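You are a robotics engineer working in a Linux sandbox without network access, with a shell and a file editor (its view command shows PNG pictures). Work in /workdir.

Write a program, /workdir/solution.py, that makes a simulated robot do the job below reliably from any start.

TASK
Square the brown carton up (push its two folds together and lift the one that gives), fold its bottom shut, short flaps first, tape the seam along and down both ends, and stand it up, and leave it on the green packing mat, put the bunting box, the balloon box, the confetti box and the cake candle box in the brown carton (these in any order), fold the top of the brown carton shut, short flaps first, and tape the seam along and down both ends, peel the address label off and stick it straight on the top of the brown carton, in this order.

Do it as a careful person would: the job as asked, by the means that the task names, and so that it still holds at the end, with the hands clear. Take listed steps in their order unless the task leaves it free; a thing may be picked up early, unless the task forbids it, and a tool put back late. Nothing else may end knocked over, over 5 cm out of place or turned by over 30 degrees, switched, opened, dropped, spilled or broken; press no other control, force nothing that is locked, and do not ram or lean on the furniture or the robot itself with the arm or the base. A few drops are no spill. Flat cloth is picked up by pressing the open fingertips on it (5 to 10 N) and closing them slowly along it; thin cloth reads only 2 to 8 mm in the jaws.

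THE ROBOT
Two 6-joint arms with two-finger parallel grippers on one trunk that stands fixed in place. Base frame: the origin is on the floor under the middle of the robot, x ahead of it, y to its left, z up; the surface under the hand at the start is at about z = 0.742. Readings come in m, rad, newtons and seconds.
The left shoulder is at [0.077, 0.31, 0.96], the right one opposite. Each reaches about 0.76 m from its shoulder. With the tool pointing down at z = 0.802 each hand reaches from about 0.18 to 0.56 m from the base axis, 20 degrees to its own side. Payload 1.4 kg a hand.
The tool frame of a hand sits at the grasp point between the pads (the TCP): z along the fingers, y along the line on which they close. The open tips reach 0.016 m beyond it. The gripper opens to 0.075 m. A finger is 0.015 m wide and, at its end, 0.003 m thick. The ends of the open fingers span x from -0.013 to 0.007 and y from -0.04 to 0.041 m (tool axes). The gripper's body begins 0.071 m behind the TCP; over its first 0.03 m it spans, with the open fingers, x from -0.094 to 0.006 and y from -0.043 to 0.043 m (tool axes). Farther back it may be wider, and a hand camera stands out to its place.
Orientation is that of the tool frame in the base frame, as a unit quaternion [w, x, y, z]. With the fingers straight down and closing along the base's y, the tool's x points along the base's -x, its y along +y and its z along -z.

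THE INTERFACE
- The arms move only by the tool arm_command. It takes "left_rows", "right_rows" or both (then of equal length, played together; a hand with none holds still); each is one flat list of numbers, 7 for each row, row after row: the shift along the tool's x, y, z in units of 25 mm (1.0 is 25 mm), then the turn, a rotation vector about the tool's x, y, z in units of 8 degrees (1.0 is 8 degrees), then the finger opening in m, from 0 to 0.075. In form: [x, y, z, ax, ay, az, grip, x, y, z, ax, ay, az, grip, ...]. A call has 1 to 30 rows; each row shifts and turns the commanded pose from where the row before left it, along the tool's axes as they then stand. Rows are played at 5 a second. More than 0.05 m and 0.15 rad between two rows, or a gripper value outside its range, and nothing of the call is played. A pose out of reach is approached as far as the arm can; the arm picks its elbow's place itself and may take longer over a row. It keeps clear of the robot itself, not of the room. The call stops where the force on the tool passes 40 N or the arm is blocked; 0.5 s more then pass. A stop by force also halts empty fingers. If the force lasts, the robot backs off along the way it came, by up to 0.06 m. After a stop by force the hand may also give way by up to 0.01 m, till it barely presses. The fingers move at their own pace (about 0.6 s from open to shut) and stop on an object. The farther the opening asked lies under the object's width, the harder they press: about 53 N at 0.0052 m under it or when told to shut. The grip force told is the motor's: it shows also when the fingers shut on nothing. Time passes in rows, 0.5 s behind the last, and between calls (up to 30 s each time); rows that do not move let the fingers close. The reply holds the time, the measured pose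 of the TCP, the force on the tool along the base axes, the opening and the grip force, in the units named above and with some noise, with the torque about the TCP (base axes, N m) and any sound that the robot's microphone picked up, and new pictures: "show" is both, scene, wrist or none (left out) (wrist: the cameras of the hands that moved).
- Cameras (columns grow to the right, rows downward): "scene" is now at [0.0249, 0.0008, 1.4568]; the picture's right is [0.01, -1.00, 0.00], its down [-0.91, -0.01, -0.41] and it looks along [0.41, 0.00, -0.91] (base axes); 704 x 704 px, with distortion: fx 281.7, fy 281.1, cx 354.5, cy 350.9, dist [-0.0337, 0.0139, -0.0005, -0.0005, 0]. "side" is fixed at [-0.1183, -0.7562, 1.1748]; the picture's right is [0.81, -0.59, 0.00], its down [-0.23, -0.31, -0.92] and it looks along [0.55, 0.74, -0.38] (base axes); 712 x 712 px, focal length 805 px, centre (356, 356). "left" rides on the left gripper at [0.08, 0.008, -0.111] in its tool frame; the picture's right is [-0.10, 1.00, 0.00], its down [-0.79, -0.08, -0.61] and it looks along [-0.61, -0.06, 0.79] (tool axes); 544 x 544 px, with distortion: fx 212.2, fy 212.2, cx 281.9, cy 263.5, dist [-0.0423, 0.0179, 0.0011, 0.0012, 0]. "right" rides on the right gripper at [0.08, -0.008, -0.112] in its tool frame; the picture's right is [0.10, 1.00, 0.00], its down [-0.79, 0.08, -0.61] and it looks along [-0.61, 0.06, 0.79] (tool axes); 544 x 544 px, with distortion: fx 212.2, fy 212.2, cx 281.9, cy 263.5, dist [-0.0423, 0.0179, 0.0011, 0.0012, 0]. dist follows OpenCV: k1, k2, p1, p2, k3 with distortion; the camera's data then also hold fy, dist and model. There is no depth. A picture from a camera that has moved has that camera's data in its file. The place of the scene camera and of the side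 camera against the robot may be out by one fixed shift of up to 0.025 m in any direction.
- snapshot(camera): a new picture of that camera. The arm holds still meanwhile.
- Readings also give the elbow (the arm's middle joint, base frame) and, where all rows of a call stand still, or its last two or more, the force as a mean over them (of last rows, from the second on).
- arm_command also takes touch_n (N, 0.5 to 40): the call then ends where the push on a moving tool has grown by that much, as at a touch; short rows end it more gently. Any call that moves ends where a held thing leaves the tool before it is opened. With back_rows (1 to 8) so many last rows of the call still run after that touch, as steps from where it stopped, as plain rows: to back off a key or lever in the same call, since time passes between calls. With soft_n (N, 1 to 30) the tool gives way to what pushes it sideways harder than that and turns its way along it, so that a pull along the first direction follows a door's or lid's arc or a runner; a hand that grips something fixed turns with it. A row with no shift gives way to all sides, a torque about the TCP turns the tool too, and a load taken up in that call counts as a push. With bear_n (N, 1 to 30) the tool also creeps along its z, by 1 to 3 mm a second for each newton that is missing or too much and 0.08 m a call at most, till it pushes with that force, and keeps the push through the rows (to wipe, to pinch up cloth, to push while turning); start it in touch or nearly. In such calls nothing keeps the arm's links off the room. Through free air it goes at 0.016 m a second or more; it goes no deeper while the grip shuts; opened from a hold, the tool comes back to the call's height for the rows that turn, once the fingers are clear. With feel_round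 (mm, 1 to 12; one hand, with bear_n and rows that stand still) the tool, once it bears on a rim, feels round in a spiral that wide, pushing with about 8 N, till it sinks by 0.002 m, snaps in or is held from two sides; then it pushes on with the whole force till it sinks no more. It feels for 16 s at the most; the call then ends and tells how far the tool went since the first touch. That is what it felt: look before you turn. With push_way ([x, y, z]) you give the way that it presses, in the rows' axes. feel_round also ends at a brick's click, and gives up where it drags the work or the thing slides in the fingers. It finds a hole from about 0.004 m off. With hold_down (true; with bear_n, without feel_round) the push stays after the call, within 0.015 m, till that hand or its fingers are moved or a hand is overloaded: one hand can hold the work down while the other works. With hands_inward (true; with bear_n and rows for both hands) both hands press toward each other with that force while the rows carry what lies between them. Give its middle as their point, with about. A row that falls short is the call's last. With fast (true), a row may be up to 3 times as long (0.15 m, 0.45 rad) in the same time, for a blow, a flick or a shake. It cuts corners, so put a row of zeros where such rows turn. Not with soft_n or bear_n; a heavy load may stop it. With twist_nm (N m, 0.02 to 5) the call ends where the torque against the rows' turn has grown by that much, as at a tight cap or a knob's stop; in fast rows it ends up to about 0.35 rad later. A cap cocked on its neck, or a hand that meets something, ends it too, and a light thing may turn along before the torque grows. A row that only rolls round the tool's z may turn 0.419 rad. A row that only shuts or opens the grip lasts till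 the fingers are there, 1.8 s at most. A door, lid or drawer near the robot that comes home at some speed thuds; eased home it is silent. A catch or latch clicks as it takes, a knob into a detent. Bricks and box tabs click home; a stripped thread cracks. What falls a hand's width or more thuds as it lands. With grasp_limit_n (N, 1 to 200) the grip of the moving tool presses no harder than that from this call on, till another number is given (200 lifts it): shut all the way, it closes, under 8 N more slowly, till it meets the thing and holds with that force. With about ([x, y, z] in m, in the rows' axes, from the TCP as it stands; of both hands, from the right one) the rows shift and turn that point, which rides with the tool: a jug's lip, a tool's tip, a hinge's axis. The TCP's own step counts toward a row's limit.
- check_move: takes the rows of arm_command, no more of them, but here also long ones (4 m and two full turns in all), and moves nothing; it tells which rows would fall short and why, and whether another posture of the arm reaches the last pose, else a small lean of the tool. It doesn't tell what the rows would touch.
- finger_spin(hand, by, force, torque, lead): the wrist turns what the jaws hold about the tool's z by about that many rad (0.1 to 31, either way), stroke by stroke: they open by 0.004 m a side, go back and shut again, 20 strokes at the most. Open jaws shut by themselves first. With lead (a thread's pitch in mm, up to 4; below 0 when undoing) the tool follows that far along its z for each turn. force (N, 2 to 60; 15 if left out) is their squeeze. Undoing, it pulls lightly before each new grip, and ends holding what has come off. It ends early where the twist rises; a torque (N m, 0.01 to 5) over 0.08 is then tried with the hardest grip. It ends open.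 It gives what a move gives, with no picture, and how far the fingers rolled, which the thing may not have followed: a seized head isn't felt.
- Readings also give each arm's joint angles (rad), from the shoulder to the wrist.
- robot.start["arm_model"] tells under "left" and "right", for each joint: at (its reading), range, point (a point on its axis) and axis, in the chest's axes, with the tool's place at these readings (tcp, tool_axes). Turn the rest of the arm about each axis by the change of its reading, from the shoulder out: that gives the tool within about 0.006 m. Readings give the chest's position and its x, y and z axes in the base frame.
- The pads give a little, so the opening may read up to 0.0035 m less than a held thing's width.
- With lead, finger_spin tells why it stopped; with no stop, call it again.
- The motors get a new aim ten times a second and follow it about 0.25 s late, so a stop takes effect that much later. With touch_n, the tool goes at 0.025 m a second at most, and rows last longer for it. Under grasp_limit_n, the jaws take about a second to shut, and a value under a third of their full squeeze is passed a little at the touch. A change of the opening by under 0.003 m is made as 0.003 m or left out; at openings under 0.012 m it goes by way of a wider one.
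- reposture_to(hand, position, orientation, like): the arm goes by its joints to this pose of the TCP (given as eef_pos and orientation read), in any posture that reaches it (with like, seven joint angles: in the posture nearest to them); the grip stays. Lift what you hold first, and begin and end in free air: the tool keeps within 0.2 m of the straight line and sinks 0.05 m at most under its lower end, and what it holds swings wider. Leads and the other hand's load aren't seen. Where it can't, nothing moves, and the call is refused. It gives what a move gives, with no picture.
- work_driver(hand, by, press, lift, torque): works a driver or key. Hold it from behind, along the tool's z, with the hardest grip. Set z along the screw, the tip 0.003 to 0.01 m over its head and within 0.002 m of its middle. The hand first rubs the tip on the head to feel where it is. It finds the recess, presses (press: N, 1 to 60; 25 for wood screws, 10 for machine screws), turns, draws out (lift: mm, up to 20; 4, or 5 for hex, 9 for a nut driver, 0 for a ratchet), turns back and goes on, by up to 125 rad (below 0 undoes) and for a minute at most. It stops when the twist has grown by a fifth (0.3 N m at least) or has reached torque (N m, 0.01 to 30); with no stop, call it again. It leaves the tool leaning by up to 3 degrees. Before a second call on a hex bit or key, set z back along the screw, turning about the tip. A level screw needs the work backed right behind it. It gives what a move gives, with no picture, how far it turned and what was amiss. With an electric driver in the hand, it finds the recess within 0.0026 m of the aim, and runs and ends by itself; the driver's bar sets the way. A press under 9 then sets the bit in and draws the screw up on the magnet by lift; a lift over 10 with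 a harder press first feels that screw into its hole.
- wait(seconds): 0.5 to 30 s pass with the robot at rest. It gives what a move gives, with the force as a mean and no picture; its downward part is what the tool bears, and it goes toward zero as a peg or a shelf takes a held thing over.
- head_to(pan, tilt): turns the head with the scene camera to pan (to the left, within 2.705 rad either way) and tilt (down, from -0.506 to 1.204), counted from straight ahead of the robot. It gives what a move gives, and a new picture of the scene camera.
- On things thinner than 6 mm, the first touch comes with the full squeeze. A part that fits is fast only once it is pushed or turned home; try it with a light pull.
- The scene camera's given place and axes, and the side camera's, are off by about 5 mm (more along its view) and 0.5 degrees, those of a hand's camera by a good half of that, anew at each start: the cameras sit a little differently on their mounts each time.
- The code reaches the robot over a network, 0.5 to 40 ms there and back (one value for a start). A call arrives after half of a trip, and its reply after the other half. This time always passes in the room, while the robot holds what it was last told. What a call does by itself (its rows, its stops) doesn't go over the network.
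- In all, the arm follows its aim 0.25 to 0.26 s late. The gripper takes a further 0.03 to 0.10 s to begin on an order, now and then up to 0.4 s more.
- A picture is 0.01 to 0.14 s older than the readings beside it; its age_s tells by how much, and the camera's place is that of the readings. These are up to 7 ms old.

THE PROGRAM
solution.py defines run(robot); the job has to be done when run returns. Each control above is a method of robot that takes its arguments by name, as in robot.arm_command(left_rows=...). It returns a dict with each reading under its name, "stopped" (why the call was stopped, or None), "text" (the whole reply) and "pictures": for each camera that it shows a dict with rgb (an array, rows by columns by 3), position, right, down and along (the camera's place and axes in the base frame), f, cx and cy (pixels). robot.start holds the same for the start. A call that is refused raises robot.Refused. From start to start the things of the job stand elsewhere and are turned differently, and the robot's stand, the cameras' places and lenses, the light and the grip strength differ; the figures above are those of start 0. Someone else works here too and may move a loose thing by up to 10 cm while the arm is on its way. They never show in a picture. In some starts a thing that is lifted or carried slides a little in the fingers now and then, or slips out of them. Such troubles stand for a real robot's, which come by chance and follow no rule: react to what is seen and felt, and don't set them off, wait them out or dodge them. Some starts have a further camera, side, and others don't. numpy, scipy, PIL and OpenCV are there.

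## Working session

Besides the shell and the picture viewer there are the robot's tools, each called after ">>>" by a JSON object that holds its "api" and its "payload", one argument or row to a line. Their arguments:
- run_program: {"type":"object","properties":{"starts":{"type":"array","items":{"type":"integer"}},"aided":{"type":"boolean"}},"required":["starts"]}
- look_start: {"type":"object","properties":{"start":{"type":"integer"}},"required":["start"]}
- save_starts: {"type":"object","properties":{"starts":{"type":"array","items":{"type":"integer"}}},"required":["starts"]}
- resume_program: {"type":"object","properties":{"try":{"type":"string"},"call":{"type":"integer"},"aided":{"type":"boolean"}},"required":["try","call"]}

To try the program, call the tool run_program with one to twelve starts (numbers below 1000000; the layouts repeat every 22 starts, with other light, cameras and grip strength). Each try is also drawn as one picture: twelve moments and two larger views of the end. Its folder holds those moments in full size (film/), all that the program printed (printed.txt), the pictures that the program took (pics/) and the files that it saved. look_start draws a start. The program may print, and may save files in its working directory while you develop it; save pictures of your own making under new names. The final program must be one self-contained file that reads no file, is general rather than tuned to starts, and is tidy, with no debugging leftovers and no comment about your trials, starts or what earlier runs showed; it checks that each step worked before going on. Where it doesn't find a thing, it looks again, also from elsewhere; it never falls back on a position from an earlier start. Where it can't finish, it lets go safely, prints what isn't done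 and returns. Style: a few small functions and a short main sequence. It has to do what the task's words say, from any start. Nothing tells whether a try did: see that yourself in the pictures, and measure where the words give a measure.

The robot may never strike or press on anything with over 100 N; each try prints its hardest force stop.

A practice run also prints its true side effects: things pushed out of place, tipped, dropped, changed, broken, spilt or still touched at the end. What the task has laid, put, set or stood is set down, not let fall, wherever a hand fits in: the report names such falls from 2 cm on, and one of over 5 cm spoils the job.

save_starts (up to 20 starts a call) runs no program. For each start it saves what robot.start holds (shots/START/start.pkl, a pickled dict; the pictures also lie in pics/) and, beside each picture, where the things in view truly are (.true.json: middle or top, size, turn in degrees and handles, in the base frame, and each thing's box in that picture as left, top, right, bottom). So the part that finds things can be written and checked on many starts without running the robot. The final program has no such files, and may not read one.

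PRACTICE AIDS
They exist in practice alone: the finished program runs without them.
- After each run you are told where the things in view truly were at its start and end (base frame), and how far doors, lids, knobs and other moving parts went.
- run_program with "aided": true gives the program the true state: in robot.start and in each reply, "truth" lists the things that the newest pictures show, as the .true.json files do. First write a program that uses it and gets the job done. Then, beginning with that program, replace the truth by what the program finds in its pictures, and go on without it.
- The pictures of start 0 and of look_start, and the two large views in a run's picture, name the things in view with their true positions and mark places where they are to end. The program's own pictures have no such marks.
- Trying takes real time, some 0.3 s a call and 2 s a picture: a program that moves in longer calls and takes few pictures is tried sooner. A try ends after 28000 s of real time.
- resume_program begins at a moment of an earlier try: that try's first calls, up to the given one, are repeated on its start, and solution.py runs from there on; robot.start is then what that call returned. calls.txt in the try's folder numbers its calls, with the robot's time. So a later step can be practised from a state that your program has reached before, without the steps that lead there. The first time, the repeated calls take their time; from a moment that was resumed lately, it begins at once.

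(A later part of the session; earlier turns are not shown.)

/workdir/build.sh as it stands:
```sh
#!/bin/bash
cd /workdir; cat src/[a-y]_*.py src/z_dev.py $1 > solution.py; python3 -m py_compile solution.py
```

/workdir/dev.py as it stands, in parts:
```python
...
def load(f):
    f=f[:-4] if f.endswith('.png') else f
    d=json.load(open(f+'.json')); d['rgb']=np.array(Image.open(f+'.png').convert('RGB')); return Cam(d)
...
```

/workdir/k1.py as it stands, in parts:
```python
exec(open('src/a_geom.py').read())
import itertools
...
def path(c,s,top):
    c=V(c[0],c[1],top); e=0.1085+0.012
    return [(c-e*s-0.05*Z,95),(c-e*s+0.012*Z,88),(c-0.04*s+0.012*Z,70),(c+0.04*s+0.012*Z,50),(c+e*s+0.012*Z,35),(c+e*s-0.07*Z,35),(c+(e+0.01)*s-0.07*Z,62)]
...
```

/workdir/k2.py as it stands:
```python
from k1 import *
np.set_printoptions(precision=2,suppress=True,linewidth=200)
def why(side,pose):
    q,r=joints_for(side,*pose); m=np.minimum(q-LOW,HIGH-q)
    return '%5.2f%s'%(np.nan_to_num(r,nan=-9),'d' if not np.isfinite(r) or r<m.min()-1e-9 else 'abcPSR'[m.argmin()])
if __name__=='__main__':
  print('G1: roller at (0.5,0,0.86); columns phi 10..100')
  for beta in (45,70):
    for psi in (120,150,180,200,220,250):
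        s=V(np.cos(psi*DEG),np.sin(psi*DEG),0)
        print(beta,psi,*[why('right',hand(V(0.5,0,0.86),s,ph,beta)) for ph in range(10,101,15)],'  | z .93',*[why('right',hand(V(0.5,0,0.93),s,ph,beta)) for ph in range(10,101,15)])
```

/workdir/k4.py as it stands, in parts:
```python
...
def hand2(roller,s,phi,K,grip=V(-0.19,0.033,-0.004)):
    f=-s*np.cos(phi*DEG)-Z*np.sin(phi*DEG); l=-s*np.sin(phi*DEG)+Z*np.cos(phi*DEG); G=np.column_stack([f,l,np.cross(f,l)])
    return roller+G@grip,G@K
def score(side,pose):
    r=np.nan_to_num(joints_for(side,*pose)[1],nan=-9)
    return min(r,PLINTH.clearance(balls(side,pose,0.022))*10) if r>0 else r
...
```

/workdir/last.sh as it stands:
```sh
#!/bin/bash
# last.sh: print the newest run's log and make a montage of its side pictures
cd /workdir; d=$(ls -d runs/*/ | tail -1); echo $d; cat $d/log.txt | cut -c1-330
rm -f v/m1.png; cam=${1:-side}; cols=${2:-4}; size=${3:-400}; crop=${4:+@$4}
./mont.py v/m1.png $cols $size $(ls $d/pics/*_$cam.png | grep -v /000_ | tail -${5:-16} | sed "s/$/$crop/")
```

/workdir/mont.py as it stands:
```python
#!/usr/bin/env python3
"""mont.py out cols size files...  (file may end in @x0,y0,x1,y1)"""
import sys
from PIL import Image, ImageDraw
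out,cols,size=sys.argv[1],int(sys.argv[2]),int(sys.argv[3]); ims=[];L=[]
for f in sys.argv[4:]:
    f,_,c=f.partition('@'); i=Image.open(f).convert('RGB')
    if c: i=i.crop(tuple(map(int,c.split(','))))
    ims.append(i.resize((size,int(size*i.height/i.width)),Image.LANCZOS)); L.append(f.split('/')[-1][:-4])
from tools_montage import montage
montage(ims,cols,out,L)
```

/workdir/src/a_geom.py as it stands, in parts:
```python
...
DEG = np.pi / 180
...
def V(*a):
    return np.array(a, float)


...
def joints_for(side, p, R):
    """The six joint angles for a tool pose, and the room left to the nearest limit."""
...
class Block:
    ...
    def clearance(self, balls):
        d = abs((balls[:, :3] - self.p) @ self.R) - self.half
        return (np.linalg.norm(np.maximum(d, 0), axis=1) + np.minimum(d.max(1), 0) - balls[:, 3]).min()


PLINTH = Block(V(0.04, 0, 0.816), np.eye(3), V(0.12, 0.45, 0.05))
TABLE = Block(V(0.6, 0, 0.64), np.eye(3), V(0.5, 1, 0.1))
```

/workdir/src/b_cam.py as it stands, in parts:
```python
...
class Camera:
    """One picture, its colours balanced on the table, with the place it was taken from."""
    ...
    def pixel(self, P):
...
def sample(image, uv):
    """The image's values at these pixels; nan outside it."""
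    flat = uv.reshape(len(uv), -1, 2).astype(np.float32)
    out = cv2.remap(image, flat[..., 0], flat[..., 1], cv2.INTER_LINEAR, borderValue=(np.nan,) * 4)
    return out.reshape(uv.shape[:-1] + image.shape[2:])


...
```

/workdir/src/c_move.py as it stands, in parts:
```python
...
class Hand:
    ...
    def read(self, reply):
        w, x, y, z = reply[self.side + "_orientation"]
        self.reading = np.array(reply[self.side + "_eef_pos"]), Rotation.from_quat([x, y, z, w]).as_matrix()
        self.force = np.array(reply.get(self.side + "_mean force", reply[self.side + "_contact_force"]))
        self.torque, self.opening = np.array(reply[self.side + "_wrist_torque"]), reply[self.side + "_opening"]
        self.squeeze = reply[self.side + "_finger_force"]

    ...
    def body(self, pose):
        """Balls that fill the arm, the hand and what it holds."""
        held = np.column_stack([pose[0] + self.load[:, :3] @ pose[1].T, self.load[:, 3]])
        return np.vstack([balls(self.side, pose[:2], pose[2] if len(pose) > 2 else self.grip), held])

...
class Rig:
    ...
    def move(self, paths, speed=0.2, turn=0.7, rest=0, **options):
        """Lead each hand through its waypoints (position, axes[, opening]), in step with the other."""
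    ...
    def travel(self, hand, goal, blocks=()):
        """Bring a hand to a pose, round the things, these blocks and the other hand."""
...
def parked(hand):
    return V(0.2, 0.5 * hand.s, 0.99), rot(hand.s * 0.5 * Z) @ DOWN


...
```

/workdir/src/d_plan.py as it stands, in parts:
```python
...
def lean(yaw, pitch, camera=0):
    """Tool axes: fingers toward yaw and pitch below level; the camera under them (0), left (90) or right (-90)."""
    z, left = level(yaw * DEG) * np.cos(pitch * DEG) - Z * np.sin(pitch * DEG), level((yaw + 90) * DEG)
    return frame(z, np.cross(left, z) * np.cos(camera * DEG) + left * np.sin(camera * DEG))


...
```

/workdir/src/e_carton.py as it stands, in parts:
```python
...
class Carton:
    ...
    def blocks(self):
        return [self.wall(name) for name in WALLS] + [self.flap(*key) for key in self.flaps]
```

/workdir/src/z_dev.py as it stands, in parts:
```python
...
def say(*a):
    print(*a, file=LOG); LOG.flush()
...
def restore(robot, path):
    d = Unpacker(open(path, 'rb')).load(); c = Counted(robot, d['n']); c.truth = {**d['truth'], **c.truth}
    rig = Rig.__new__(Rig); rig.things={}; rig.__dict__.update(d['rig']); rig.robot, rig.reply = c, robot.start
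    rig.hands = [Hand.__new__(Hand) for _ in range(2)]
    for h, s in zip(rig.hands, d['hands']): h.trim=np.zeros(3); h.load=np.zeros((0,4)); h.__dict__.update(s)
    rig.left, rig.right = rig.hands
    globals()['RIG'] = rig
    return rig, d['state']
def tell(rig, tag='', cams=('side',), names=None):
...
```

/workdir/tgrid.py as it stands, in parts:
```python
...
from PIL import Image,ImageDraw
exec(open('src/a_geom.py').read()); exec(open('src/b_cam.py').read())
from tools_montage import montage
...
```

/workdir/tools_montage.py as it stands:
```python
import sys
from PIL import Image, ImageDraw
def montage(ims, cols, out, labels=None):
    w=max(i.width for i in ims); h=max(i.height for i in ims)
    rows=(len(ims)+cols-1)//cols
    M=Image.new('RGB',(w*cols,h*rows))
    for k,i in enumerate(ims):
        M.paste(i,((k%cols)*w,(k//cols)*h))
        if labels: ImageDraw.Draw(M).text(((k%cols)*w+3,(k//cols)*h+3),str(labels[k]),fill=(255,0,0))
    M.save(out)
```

View /workdir/runs/036_start7/film.png

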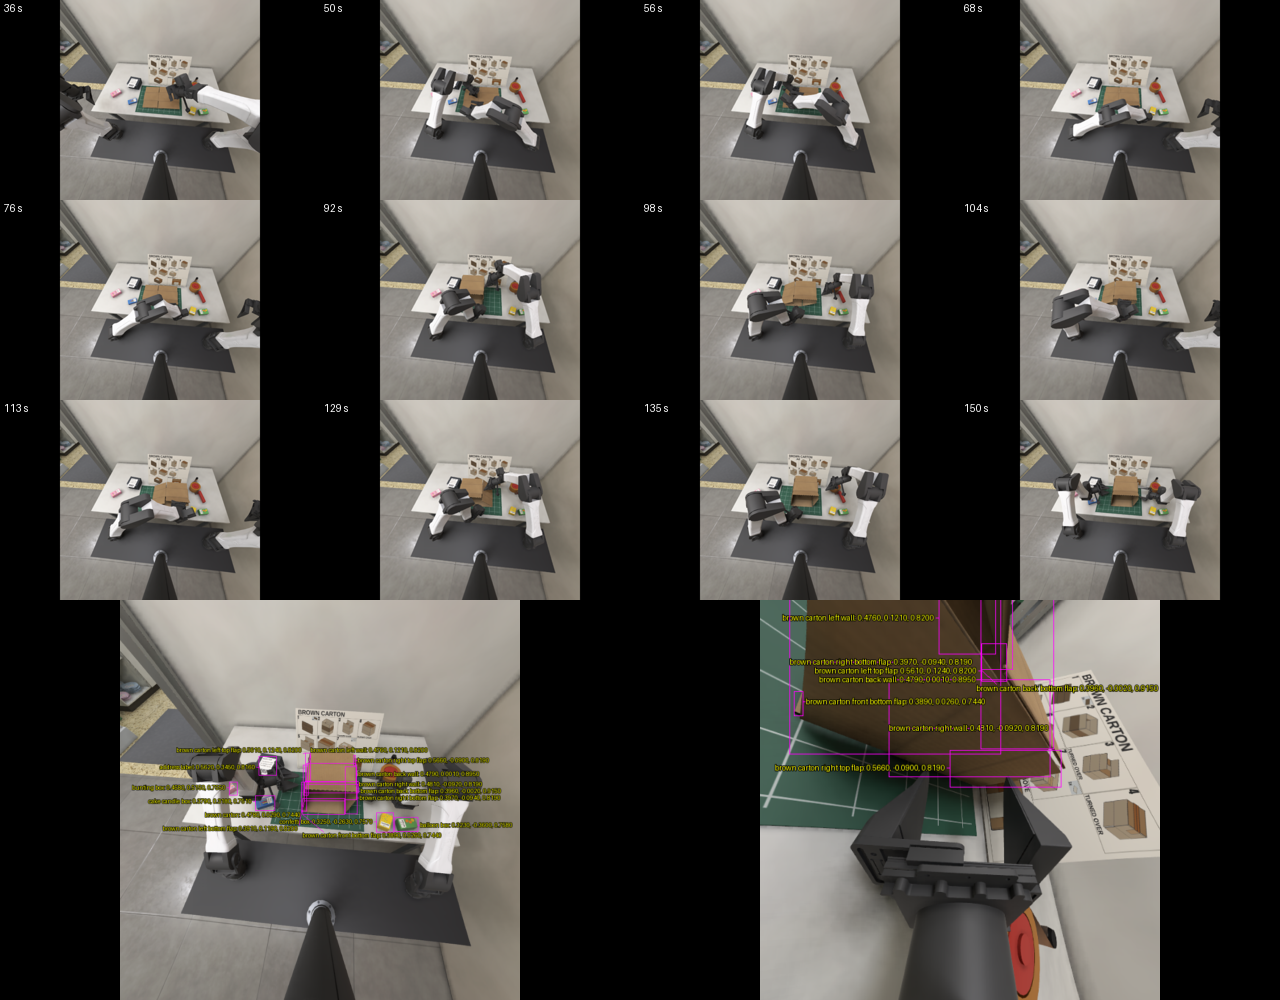

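View /workdir/v/m1.png

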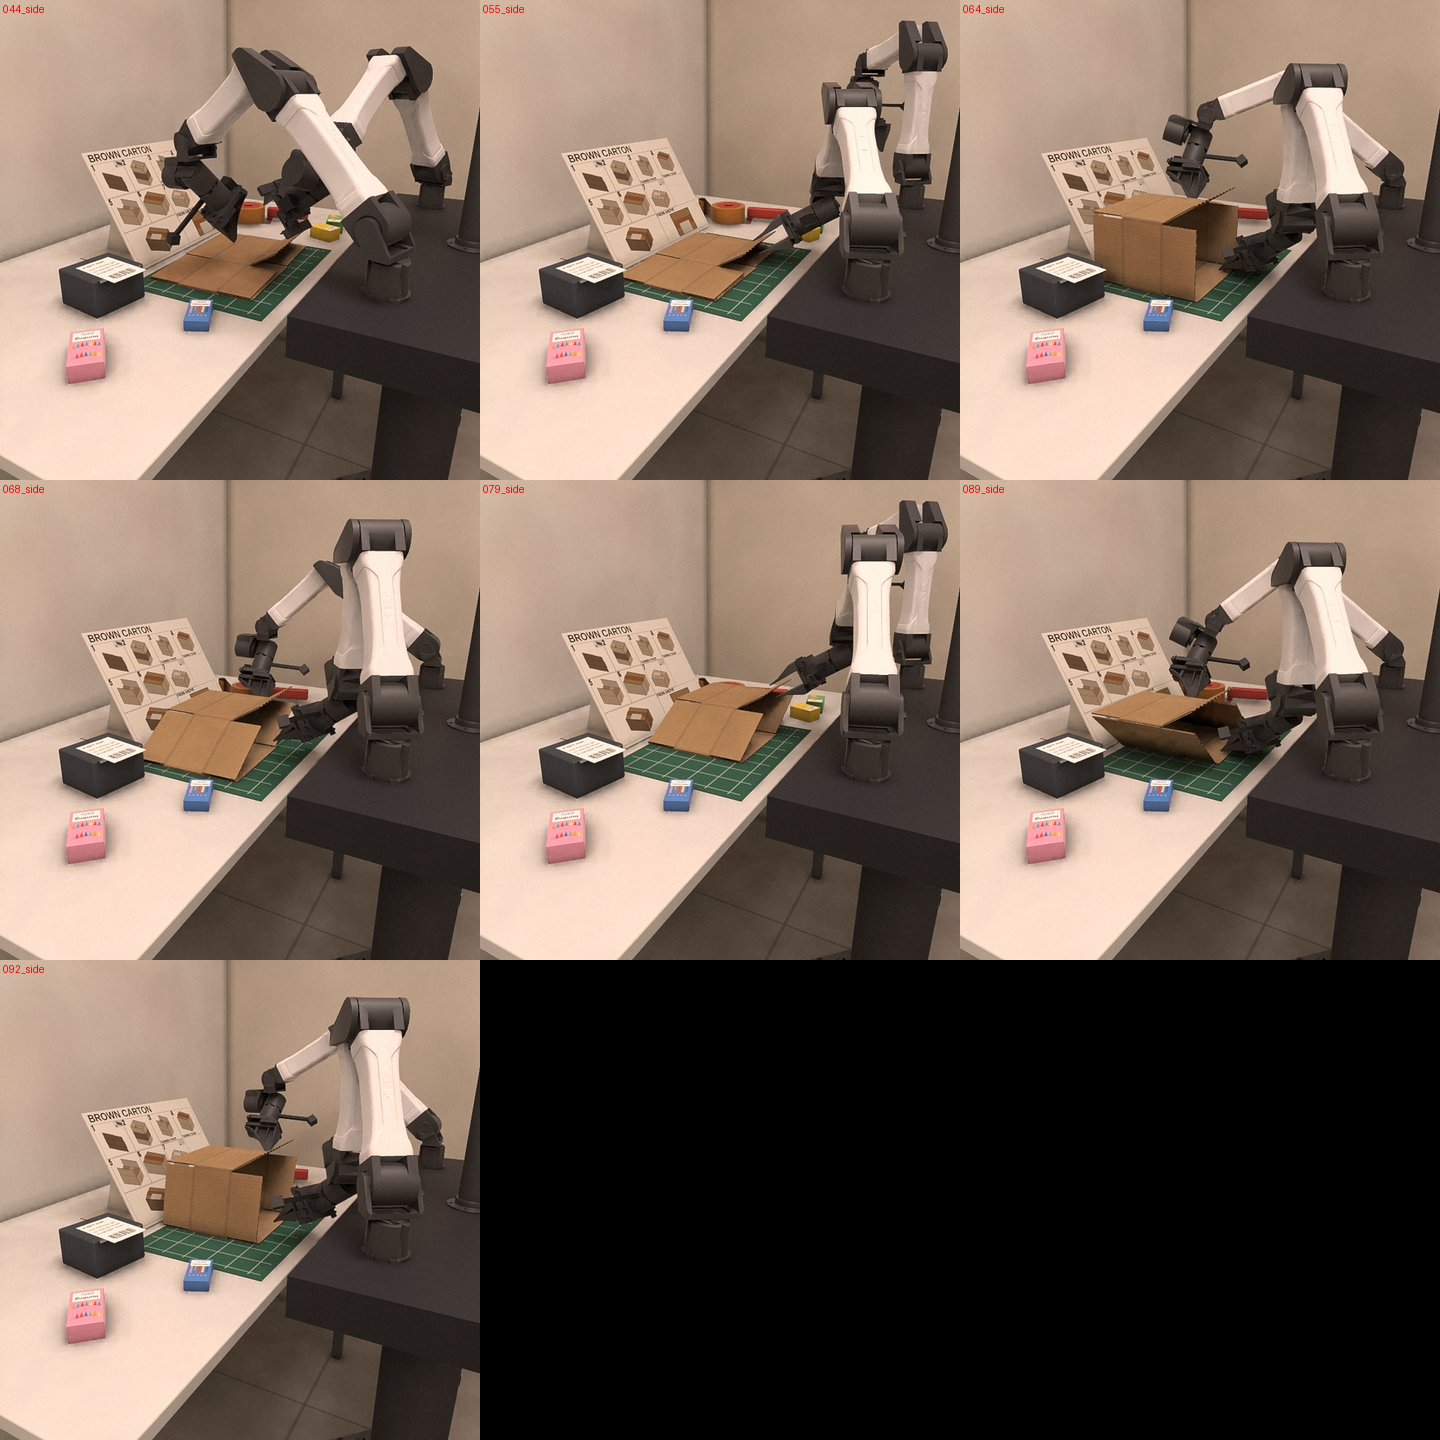

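```bash
cd /workdir && ls runs/036_start7/film runs/036_start7/pics; tail -8 runs/036_start7/calls.txt | cut -c1-400
```

```text
runs/036_start7/film:
00_36s.png
01_50s.png
02_56s.png
03_68s.png
04_76s.png
05_92s.png
06_98s.png
07_104s.png
08_113s.png
09_129s.png
10_135s.png
11_150s.png

runs/036_start7/pics:
044_side.json
044_side.png
045_scene.json
045_scene.png
055_side.json
055_side.png
056_scene.json
056_scene.png
064_side.json
064_side.png
068_side.json
068_side.png
069_scene.json
069_scene.png
079_side.json
079_side.png
080_scene.json
080_scene.png
089_side.json
089_side.png
092_side.json
092_side.png
093_scene.json
093_scene.png
70 128.8 s snapshot
71 132.6 s arm_command
72 134.5 s arm_command
73 134.5 s snapshot
74 134.6 s snapshot
75 143.6 s arm_command
76 145.7 s arm_command
77 149.9 s arm_command
```

View /workdir/runs/036_start7/film/11_150s.png

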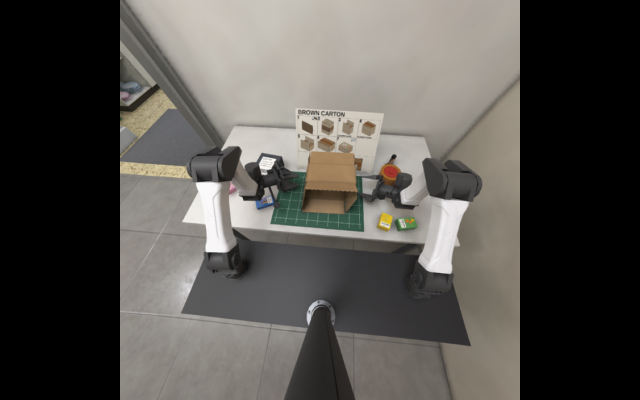

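```bash
cd /workdir && ls runs/036_start7; cat runs/036_start7/printed.txt | head; cat lay.py | head -40
```

```text
calls.txt
cp_half.pkl
cp_square.pkl
data.pkl
film
film.png
log.txt
pics
printed.txt
solution.py
EXC
import json,numpy as np,sys
from PIL import Image,ImageDraw
def truth0(i):
    T={}
    for c in ['scene','right','left','side']:
        for t in json.load(open(f'/workdir/shots/{i}/pics/000_{c}.true.json'))['things']: T[t['name']]=t
    return T
if __name__=='__main__':
    W,H=330,200; S=260; im=Image.new('RGB',(W*5,H*5),'white'); d=ImageDraw.Draw(im)
    for i in range(22):
        T=truth0(i); ox,oy=(i%5)*W+W/2,(i//5)*H+H+0.12*S
        px=lambda p:(ox-p[1]*S,oy-p[0]*S)
        def rect(c,a,sx,sy,col,off=0,fill=None):
            u=np.array([np.cos(np.radians(a)),np.sin(np.radians(a))]); v=np.array([-u[1],u[0]]); c=np.array(c[:2])+off*u
            d.polygon([px(c+u*sx/2*a+v*sy/2*b) for a,b in((1,1),(1,-1),(-1,-1),(-1,1))],outline=col,fill=fill)
        m=T['green packing mat']['top']; rect(m,0,.32,.44,'green'); d.line([px((0.16,-.45)),px((0.16,.45))],fill='black'); d.line([px((m[0]-0.2,-.6)),px((m[0]-.2,.6))],fill='grey')
        c=T['brown carton']; rect(c['centre'],c['yaw'],.36,.253,'brown',0.075); rect(c['centre'],c['yaw'],.15,.1,'brown',-0.03)
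        for n,col in(('bunting box','magenta'),('balloon box','lime'),('confetti box','gold'),('cake candle box','blue'),('label feeder','black'),('address label','grey')):
            if n in T: t=T[n]; rect(t['centre'],t['yaw'],t['size'][0],t['size'][1],col,fill=col if 'box' in n else None)
        if 'red tape gun' in T: t=T['red tape gun']; rect(t['centre'],t['yaw'],t['size'][0],t['size'][1],'red')
        d.text((ox-W/2+4,oy-H-0.12*S+4),'%d m=(%.3f,%.2f) yaw %d'%(i,m[0],m[1],c['yaw']),fill='black')
    im.save('v/lay.png')
```

```bash
cd /workdir && cat > top.py <<'EOF'
#!/usr/bin/env python3
"""top.py start z [shot]: rectified top view of a survey picture"""
import sys,pickle,glob
exec(open('src/a_geom.py').read()); exec(open('src/b_cam.py').read())
def survey(i): return pickle.load(open(f'/workdir/runs/025_start{i}/survey.pkl','rb'))
def topview(cam,z,x0=0.15,x1=0.9,y0=-0.7,y1=0.7,s=0.001):
    xs,ys=np.arange(x1,x0,-s),np.arange(y1,y0,-s); P=np.stack([*np.meshgrid(xs,ys,indexing='ij'),np.full((len(xs),len(ys)),z)],-1)
    return np.nan_to_num(sample(cam.rgb.astype(np.float32),cam.pixel(P))).astype(np.uint8)
if __name__=='__main__':
    d=survey(int(sys.argv[1])); print(d.keys() if isinstance(d,dict) else type(d))
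    shots=d['shots'] if isinstance(d,dict) else d[1]
    cam=Camera(shots[int(sys.argv[3]) if len(sys.argv)>3 else 1]); im=np.ascontiguousarray(topview(cam,float(sys.argv[2])))
    for x in np.arange(0.2,0.9,0.1): r=int((0.9-x)*1000); cv2.line(im,(0,r),(1400,r),(0,0,255),1); cv2.putText(im,'%.1f'%x,(0,r-2),0,0.5,(0,0,255))
    for y in np.arange(-0.6,0.7,0.1): c=int((0.7-y)*1000); cv2.line(im,(c,0),(c,750),(0,0,255),1); cv2.putText(im,'%.1f'%y,(c,12),0,0.5,(0,0,255))
    cv2.imwrite('v/top.png',im[...,::-1])
EOF
chmod +x top.py; ./top.py 7 0.775
```

```text
dict_keys(['truth', 'shots'])
```

View /workdir/v/top.png

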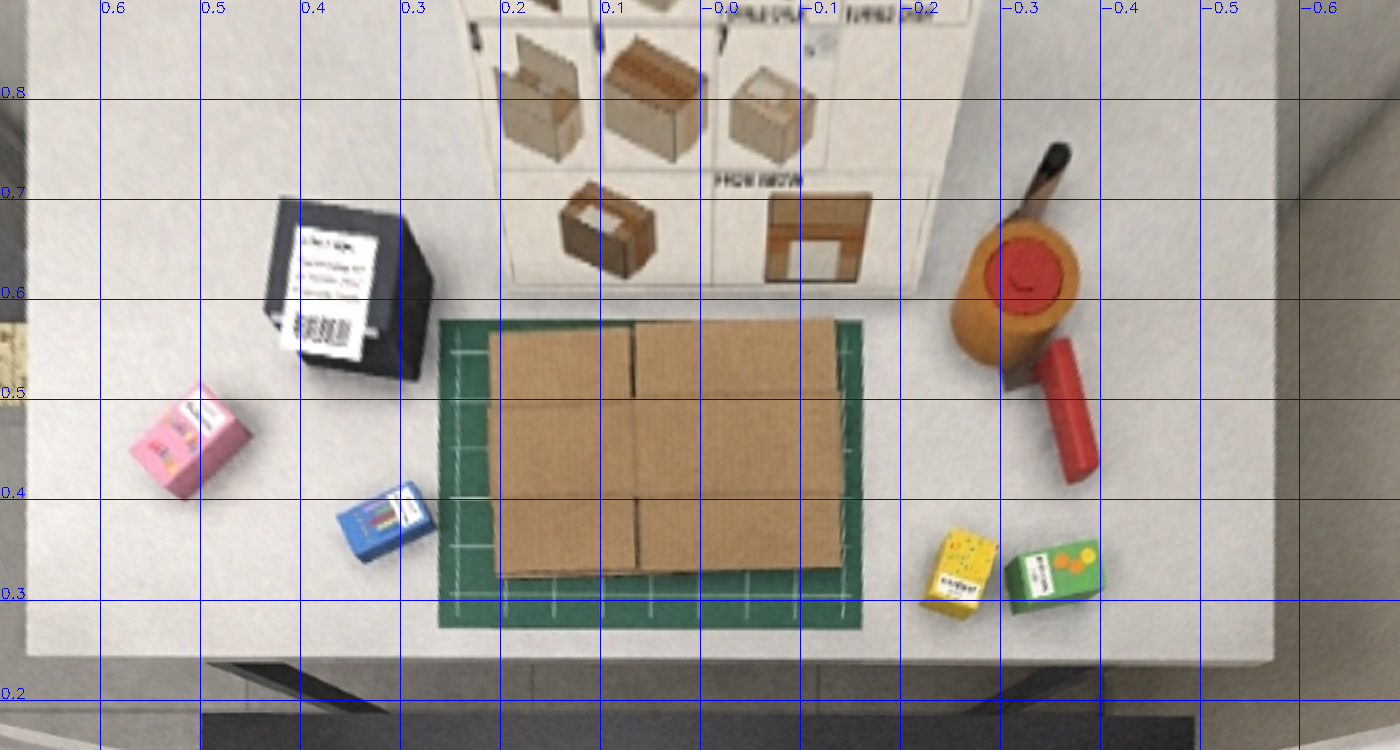

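```bash
cd /workdir && cat > e18.py <<'EOF'
def experiment(robot):
    rig,st=restore(robot,'/workdir/runs/036_start7/cp_square.pkl'); L,R=rig.hands; c=st['c']
    for h in rig.hands: h.read(robot.start)
    say(R.pose, R.force, R.torque, robot.start['right_joint angles'], joints_for('right',*R.reading))
    b=R.body(R.pose)
    for k,blk in [*rig.things.items(),('table',TABLE),('plinth',PLINTH)]:
        cl=[blk.clearance(x[None]) for x in b]; say(k,blk.p,'%.3f'%min(cl),np.argmin(cl),b[np.argmin(cl)])
    tell(rig,'stop',('side','scene'))
    rig.travel(L,(*parked(L),0.0),c.blocks())
    rig.move({L:[(V(0.3,0.05,1.0),lean(-60,30),0.075)]})
    tell(rig,'stop',('left',))
EOF
./build.sh e18.py
```

```text
(no output)
```

>>> {"api": "resume_program", "payload": {
  "try": "036_start7",
  "call": 77,
  "aided": true
}}

```text
start 7: the program ran to its end; ended at 152 s after 3 calls; force stops 1, the hardest at 40 N; side effects: post carton right is still touched; picture: runs/037_start7/film.png
truly, at the start (base frame, m): brown carton middle [0.454, 0.11, 0.744], turned -88.0 degrees; green packing mat top [0.435, 0.05, 0.742], turned -90.0 degrees; bunting box middle [0.458, 0.515, 0.755], turned 44.0 degrees; brown carton inside top [0.41, 0.109, 0.82], turned -88.0 degrees; balloon box middle [0.323, -0.36, 0.758], turned -169.0 degrees; confetti box middle [0.325, -0.263, 0.757], turned -109.0 degrees; cake candle box middle [0.379, 0.318, 0.751], turned 25.0 degrees; address label middle [0.562, 0.345, 0.816], turned -98.0 degrees; brown carton back bottom flap middle [0.37, -0.042, 0.753], turned to 0.0 degrees (shut 90.0, open 0.0); brown carton left bottom flap middle [0.369, 0.138, 0.75], turned to 0.0 degrees (shut 90.0, open 0.0); brown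 carton right bottom flap middle [0.374, -0.072, 0.746], turned to -0.0 degrees (shut 90.0, open 0.0); brown carton front bottom flap middle [0.366, 0.107, 0.744], turned to 0.0 degrees (shut 90.0, open 0.0); brown carton left wall middle [0.454, 0.14, 0.75], turned to 2.0 degrees (shut 90.0, open 0.0); brown carton back wall middle [0.459, -0.04, 0.753], turned to 178.0 degrees (shut 90.0, open 0.0); brown carton left top flap middle [0.539, 0.142, 0.75], turned to 0.0 degrees (shut 90.0, open 0.0); label feeder middle [0.588, 0.341, 0.777], turned -98.0 degrees
truly, at the end (base frame, m): brown carton middle [0.478, 0.027, 0.744], turned -88.0 degrees; green packing mat top [0.435, 0.05, 0.742], turned -90.0 degrees; bunting box middle [0.458, 0.515, 0.755], turned 44.0 degrees; brown carton inside top [0.434, 0.025, 0.82], turned -88.0 degrees; balloon box middle [0.323, -0.36, 0.758], turned -169.0 degrees; confetti box middle [0.325, -0.263, 0.757], turned -109.0 degrees; cake candle box middle [0.379, 0.318, 0.751], turned 25.0 degrees; address label middle [0.562, 0.345, 0.816], turned -98.0 degrees; brown carton left wall middle [0.476, 0.104, 0.815], turned to 66.7 degrees (shut 90.0, open 0.0); brown carton right wall middle [0.482, -0.11, 0.814], turned to 66.7 degrees (shut 90.0, open 0.0); brown carton right bottom flap middle [0.397, -0.112, 0.814], turned to -0.0 degrees (shut 90.0, open 0.0); brown carton left bottom flap middle [0.391, 0.101, 0.815], turned to 0.1 degrees (shut 90.0, open 0.0); brown carton left top flap middle [0.561, 0.106, 0.815], turned to 0.0 degrees (shut 90.0, open 0.0); brown carton right top flap middle [0.567, -0.107, 0.814], turned to 0.3 degrees (shut 90.0, open 0.0); brown carton back wall middle [0.48, -0.032, 0.885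], turned to 113.3 degrees (shut 90.0, open 0.0); brown carton back bottom flap middle [0.397, -0.035, 0.905], turned to -31.3 degrees (shut 90.0, open 0.0)
truly, parts that move: brown carton back bottom flap turns from 90 (shut) to 0 (open) degrees: 0 at the start, -68.4 to 0 on the way, -31.3 at the end; brown carton left bottom flap turns from 90 (shut) to 0 (open) degrees: 0 at the start, 0 to 0.1 on the way, 0.1 at the end; brown carton right bottom flap turns from 90 (shut) to 0 (open) degrees: -0 at the start, -0 to -0 on the way, -0 at the end; brown carton front bottom flap turns from 90 (shut) to 0 (open) degrees: 0 at the start, 0 to 0.1 on the way, -0 at the end; brown carton left wall turns from 90 (shut) to 0 (open) degrees: 2 at the start, 2 to 135 on the way, 66.7 at the end; brown carton back wall turns from 90 (shut) to 0 (open) degrees: 178 at the start, 45 to 178 on the way, 113.3 at the end; brown carton left top flap turns from 90 (shut) to 0 (open) degrees: 0 at the start, 0 to 0 on the way, 0 at the end; brown carton front top flap turns from 90 (shut) to 0 (open) degrees: 0 at the start, 0 to 0.9 on the way, 0.9 at the end
EXC
```

```bash
cd /workdir && ./last.sh left 1 800
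```

```text
runs/037_start7/
(array([ 0.473, -0.14 ,  0.829]), array([[-0.56 ,  0.71 ,  0.428],
       [ 0.505, -0.118,  0.855],
       [ 0.657,  0.695, -0.292]])) [ 0.4  0.6 -0.6] [0.01 0.01 0.  ] [0.009, 0.888, 0.0, 2.175, -0.909, 0.578, 1.794] (array([ 0.009,  0.889,  2.173, -0.906,  2.565,  1.793]), np.float64(0.265943810122113))
0 [0.458 0.515 0.755] 0.588 1 [ 0.477 -0.129  0.823  0.004]
1 [ 0.323 -0.36   0.758] 0.074 34 [ 0.39  -0.304  0.874  0.036]
2 [ 0.325 -0.263  0.757] 0.070 28 [ 0.441 -0.274  0.838  0.031]
3 [0.379 0.318 0.751] 0.412 1 [ 0.477 -0.129  0.823  0.004]
4 [0.588 0.341 0.777] 0.417 1 [ 0.477 -0.129  0.823  0.004]
5 [ 0.564 -0.331  0.769] 0.015 28 [ 0.441 -0.274  0.838  0.031]
table [0.6  0.   0.64] 0.020 24 [ 0.466 -0.243  0.773  0.013]
plinth [0.04  0.    0.816] 0.167 35 [ 0.365 -0.304  0.891  0.04 ]
[76] stop L [0.467 0.167 0.831] [ 1.  0. -1.] R [ 0.473 -0.14   0.829] [ 0.  1. -1.] C [0.478, 0.029, 0.744] y-88.0 t0 bB=-31 lwall=79 rwall=79
   [77] text: left hand out of reach, approached as far as the arm can: row 6 (row 6: joint 4 at its end (1 is at the shoulder); short by 0.007 m and 0.14 rad)
Traceback (most recent call last):
  File "solution.py", line 845, in run
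    try: experiment(robot)
         ~~~~~~~~~~^^^^^^^
  File "solution.py", line 923, in experiment
    rig.travel(L,(*parked(L),0.0),c.blocks())
    ~~~~~~~~~~^^^^^^^^^^^^^^^^^^^^^^^^^^^^^^^
  File "solution.py", line 420, in travel
    raise Failed(f"the {hand.side} hand was stopped on its way")
<run_path>.Failed: the left hand was stopped on its way
ls: cannot access 'runs/037_start7//pics/*_left.png': No such file or directory
Traceback (most recent call last):
  File "/workdir/./mont.py", line 11, in <module>
    montage(ims,cols,out,L)
    ~~~~~~~^^^^^^^^^^^^^^^^
  File "/workdir/tools_montage.py", line 4, in montage
    w=max(i.width for i in ims); h=max(i.height for i in ims)
ValueError: max() iterable argument is empty
```

```bash
cd /workdir && cat k4.py e10.py; ls v runs/023_start18/pics runs/024*/pics 2>/dev/null | head -80
```

```text
from k2 import *
def hand2(roller,s,phi,K,grip=V(-0.19,0.033,-0.004)):
    f=-s*np.cos(phi*DEG)-Z*np.sin(phi*DEG); l=-s*np.sin(phi*DEG)+Z*np.cos(phi*DEG); G=np.column_stack([f,l,np.cross(f,l)])
    return roller+G@grip,G@K
def score(side,pose):
    r=np.nan_to_num(joints_for(side,*pose)[1],nan=-9)
    return min(r,PLINTH.clearance(balls(side,pose,0.022))*10) if r>0 else r
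if __name__=='__main__':
 for side in ('right','left'):
  for name,Ks in (('G1',[(b,lean(0,b,0)) for b in (42,55)]),('G2',[(b,lean(180,b,0)) for b in (60,90,115,135)])):
    for b,K in Ks:
        row=[]
        for x in (0.36,0.42,0.48,0.54):
            best=[]
            for psi in range(60,260,10):
                s=V(np.cos(psi*DEG),np.sin(psi*DEG),0)
                for y in (-0.15,-0.05,0.05,0.15):
                    m=9
                    for top in (0.922,0.85):
                        for r,ph in path((x,y),s,top):
                            m=min(m,score(side,hand2(r,s,ph,K)))
                            if best and m<max(best)[0]: break
                    best.append((m,psi,y))
            row.append('%5.2f(psi %3d y%5.2f)'%max(best))
        print(side,name,b,*row)
def gunpose(roller,s,phi,K,grip):
    f=-s*np.cos(phi*DEG)-Z*np.sin(phi*DEG); l=-s*np.sin(phi*DEG)+Z*np.cos(phi*DEG); G=np.column_stack([f,l,np.cross(f,l)])
    return roller+G@grip,G@K
def experiment(robot):
    rig,st=restore(robot,'/workdir/runs/023_start18/cp_gun.pkl'); L,R=rig.hands; T=rig.robot.truth
    K=lean(0,71,0); grip=V(-0.217,0.033,-0.004); s=V(np.cos(112*DEG),np.sin(112*DEG),0); P=V(0.39,-0.04,0.752+0.012)
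    g=lambda r,ph:gunpose(r,s,ph,K,grip); ph=16
    for r in (P+0.08*Z,P-0.02*Z,P+0.1*Y-0.02*Z): chk(R,g(r,ph))
    rig.swing({R:g(P+0.08*Z,ph)})
    def show(tag):
        rig.call('snapshot',camera='side'); t=rig.robot.now.get('red tape gun',{}); say(rig.robot.n,tag,R.pose[0],R.force,R.torque,t.get('centre'),t.get('yaw'),t.get('tilt'),[n for n in rig.robot.now if 'carton' not in n and 'box' not in n and 'gun' not in n and 'mat' not in n and 'label' not in n])
    for dz in (0.015,):
        rig.move({R:[g(P-dz*Z,ph)]},speed=0.05,rest=2); show('press %.2f'%dz)
    for d in (0.03,0.08):
        rig.move({R:[g(P-dz*Z+d*Y,ph)]},speed=0.05,rest=2); show('drag %.2f'%d)
    rig.move({R:[g(P+0.08*Z+0.08*Y,ph)]},speed=0.05,rest=2); show('lift'); rig.call('snapshot',camera='scene')
runs/023_start18/pics:
039_right.json
039_right.png
042_right.json
042_right.png
044_side.json
044_side.png
045_scene.json
045_scene.png
046_right.json
046_right.png
048_left.json
048_left.png
052_side.json
052_side.png
053_scene.json
053_scene.png
054_right.json
054_right.png
056_left.json
056_left.png

runs/024_start18/pics:
044_right.json
044_right.png
046_side.json
046_side.png
047_scene.json
047_scene.png
049_left.json
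049_left.png
052_left.json
052_left.png
056_side.json
056_side.png
057_scene.json
057_scene.png
059_left.json
059_left.png
062_left.json
062_left.png

v:
lay.png
m2.png
top.png
```

```bash
cd /workdir && cat k2.py | head -30; ./mont.py v/m1.png 3 520 runs/023_start18/pics/039_right.png runs/023_start18/pics/044_side.png runs/023_start18/pics/048_left.png runs/023_start18/pics/052_side.png runs/023_start18/pics/056_left.png runs/024_start18/pics/052_left.png
```

```text
from k1 import *
np.set_printoptions(precision=2,suppress=True,linewidth=200)
def why(side,pose):
    q,r=joints_for(side,*pose); m=np.minimum(q-LOW,HIGH-q)
    return '%5.2f%s'%(np.nan_to_num(r,nan=-9),'d' if not np.isfinite(r) or r<m.min()-1e-9 else 'abcPSR'[m.argmin()])
if __name__=='__main__':
  print('G1: roller at (0.5,0,0.86); columns phi 10..100')
  for beta in (45,70):
    for psi in (120,150,180,200,220,250):
        s=V(np.cos(psi*DEG),np.sin(psi*DEG),0)
        print(beta,psi,*[why('right',hand(V(0.5,0,0.86),s,ph,beta)) for ph in range(10,101,15)],'  | z .93',*[why('right',hand(V(0.5,0,0.93),s,ph,beta)) for ph in range(10,101,15)])
```

View /workdir/v/m1.png

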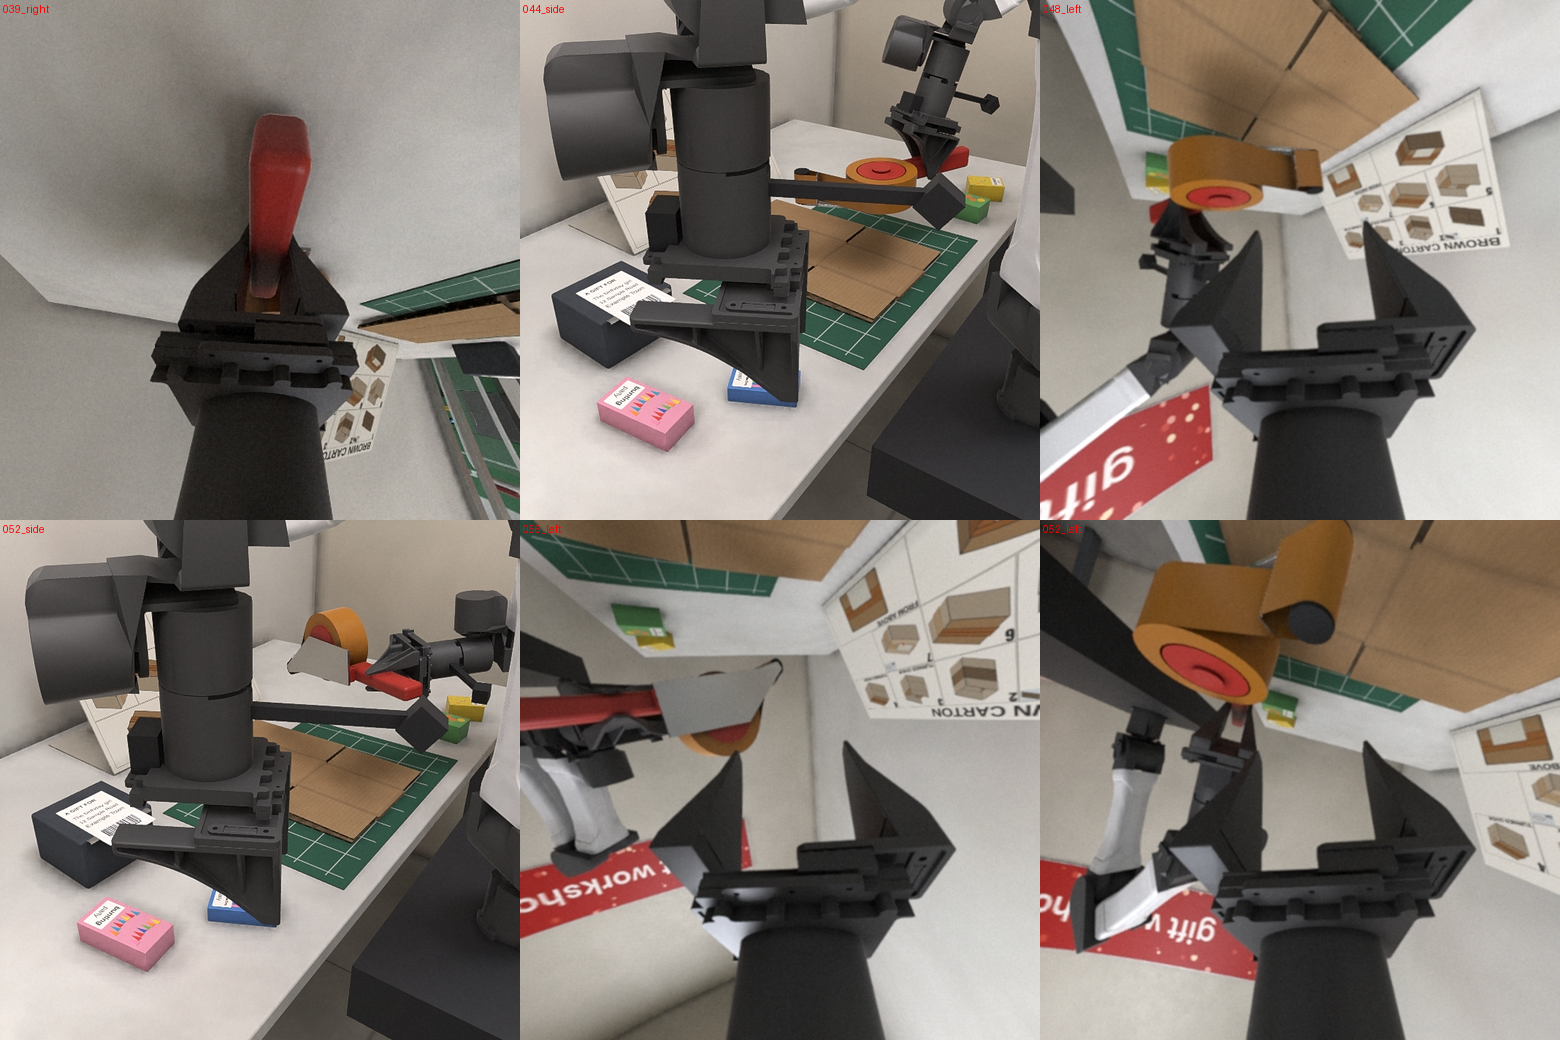

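```bash
cd /workdir && cat k1.py | tail -30; cat > k5.py <<'EOF'
from k4 import *
for b in (70,80,90,100,110):
  K=lean(180,b,0)
  for x in (0.44,0.48,0.52):
    out=[]
    for psi in (90,100,110,120):
        s=V(np.cos(psi*DEG),np.sin(psi*DEG),0)
        row=[]
        for y in (-0.18,-0.12,-0.06,0.0):
            row.append(min(score('right',hand2(r,s,ph,K)) for top in (0.922,0.85) for r,ph in path((x,y),s,top)))
        out.append(' '.join('%5.2f'%v for v in row))
    print(b,x,' | '.join(out))
EOF
python3 k5.py
```

```text
exec(open('src/a_geom.py').read())
import itertools
def lean(yaw,pitch,cam):
    d=V(np.cos(yaw*DEG),np.sin(yaw*DEG),0); z=d*np.cos(pitch*DEG)-Z*np.sin(pitch*DEG); l=np.cross(Z,d)
    return frame(z,np.cross(l,z)*np.cos(cam*DEG)+l*np.sin(cam*DEG))
def hand(roller,s,phi,beta,grip=V(-0.2,0.033,-0.004)):
    f=-s*np.cos(phi*DEG)-Z*np.sin(phi*DEG); l=-s*np.sin(phi*DEG)+Z*np.cos(phi*DEG); G=np.column_stack([f,l,np.cross(f,l)])
    return roller+G@grip,G@lean(0,beta,0)
def path(c,s,top):
    c=V(c[0],c[1],top); e=0.1085+0.012
    return [(c-e*s-0.05*Z,95),(c-e*s+0.012*Z,88),(c-0.04*s+0.012*Z,70),(c+0.04*s+0.012*Z,50),(c+e*s+0.012*Z,35),(c+e*s-0.07*Z,35),(c+(e+0.01)*s-0.07*Z,62)]
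if __name__=='__main__':
  for beta in (45,55,70,90):
    print('beta',beta)
    for psi in (90,120,150,165,180,195,210,225,240,270):
        s=V(np.cos(psi*DEG),np.sin(psi*DEG),0); row=[]
        for x in (0.40,0.45,0.50,0.55):
            best=[]
            for y in (-0.15,-0.1,-0.05,0,0.05,0.1,0.15):
                m=[min(joints_for('right',*hand(r,s,ph,beta))[1] for r,ph in path((x,y),s,top)) for top in (0.922,0.85)]
                best.append((np.nan_to_num(min(m),nan=-9),y))
            b=max(best); row.append('%5.2f(y%5.2f)'%b)
        print('  psi',psi,*row)
70 0.44 -0.58 -0.59 -0.58 -0.55 | -0.49 -0.49 -0.47 -0.43 | -0.45 -0.41 -0.38 -0.34 | -0.57 -0.41 -0.31 -0.26
70 0.48 -0.45 -0.46 -0.45 -0.42 | -0.37 -0.37 -0.35 -0.32 | -0.36 -0.30 -0.27 -0.24 | -0.47 -0.33 -0.21 -0.16
70 0.52 -0.33 -0.34 -0.33 -0.31 | -0.26 -0.26 -0.25 -0.22 | -0.27 -0.19 -0.17 -0.13 | -0.38 -0.25 -0.12 -0.06
80 0.44 -0.07 -0.07 -0.08 -0.11 | -0.05 -0.04 -0.03 -0.01 | -0.11 -0.01  0.01  0.04 | -0.28 -0.10  0.05  0.09
80 0.48 -0.02 -0.03 -0.02 -0.23 |  0.02  0.02  0.03  0.05 | -0.05  0.07  0.08  0.11 | -0.21 -0.05  0.10  0.13
80 0.52  0.04  0.04  0.04 -0.37 |  0.10  0.09  0.10  0.02 |  0.02  0.14  0.16  0.19 | -0.14  0.01  0.16  0.25
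90 0.44  0.25  0.23  0.08 -0.35 |  0.31  0.35  0.36  0.01 |  0.17  0.32  0.36  0.36 |  0.01  0.17  0.33  0.35
90 0.48  0.40  0.37 -0.04 -0.47 |  0.37  0.43  0.34 -0.09 |  0.21  0.36  0.46  0.31 |  0.05  0.21  0.36  0.36
90 0.52  0.44  0.21 -0.19 -0.60 |  0.43  0.47  0.21 -0.21 |  0.26  0.41  0.52  0.21 |  0.11  0.25  0.40  0.49
100 0.44  0.32  0.17 -0.26 -0.71 |  0.41  0.37  0.14 -0.30 |  0.52  0.47  0.44  0.11 |  0.36  0.48  0.48  0.48
100 0.48  0.38  0.06 -0.36 -0.79 |  0.49  0.44  0.05 -0.38 |  0.54  0.56  0.47  0.04 |  0.36  0.51  0.64  0.47
100 0.52  0.31 -0.08 -0.48 -0.90 |  0.57  0.34 -0.07 -0.49 |  0.56  0.63  0.37 -0.06 |  0.39  0.53  0.69  0.39
110 0.44  0.11 -0.36 -0.84 -1.34 |  0.32  0.14 -0.32 -0.78 |  0.40  0.37  0.16 -0.29 |  0.36  0.36  0.36  0.18
110 0.48  0.04 -0.40 -0.86 -1.33 |  0.38  0.08 -0.35 -0.80 |  0.48  0.44  0.11 -0.32 |  0.59  0.55  0.51  0.14
110 0.52 -0.07 -0.48 -0.92 -1.37 |  0.39 -0.01 -0.43 -0.87 |  0.56  0.45  0.04 -0.39 |  0.53  0.59  0.50  0.08
```

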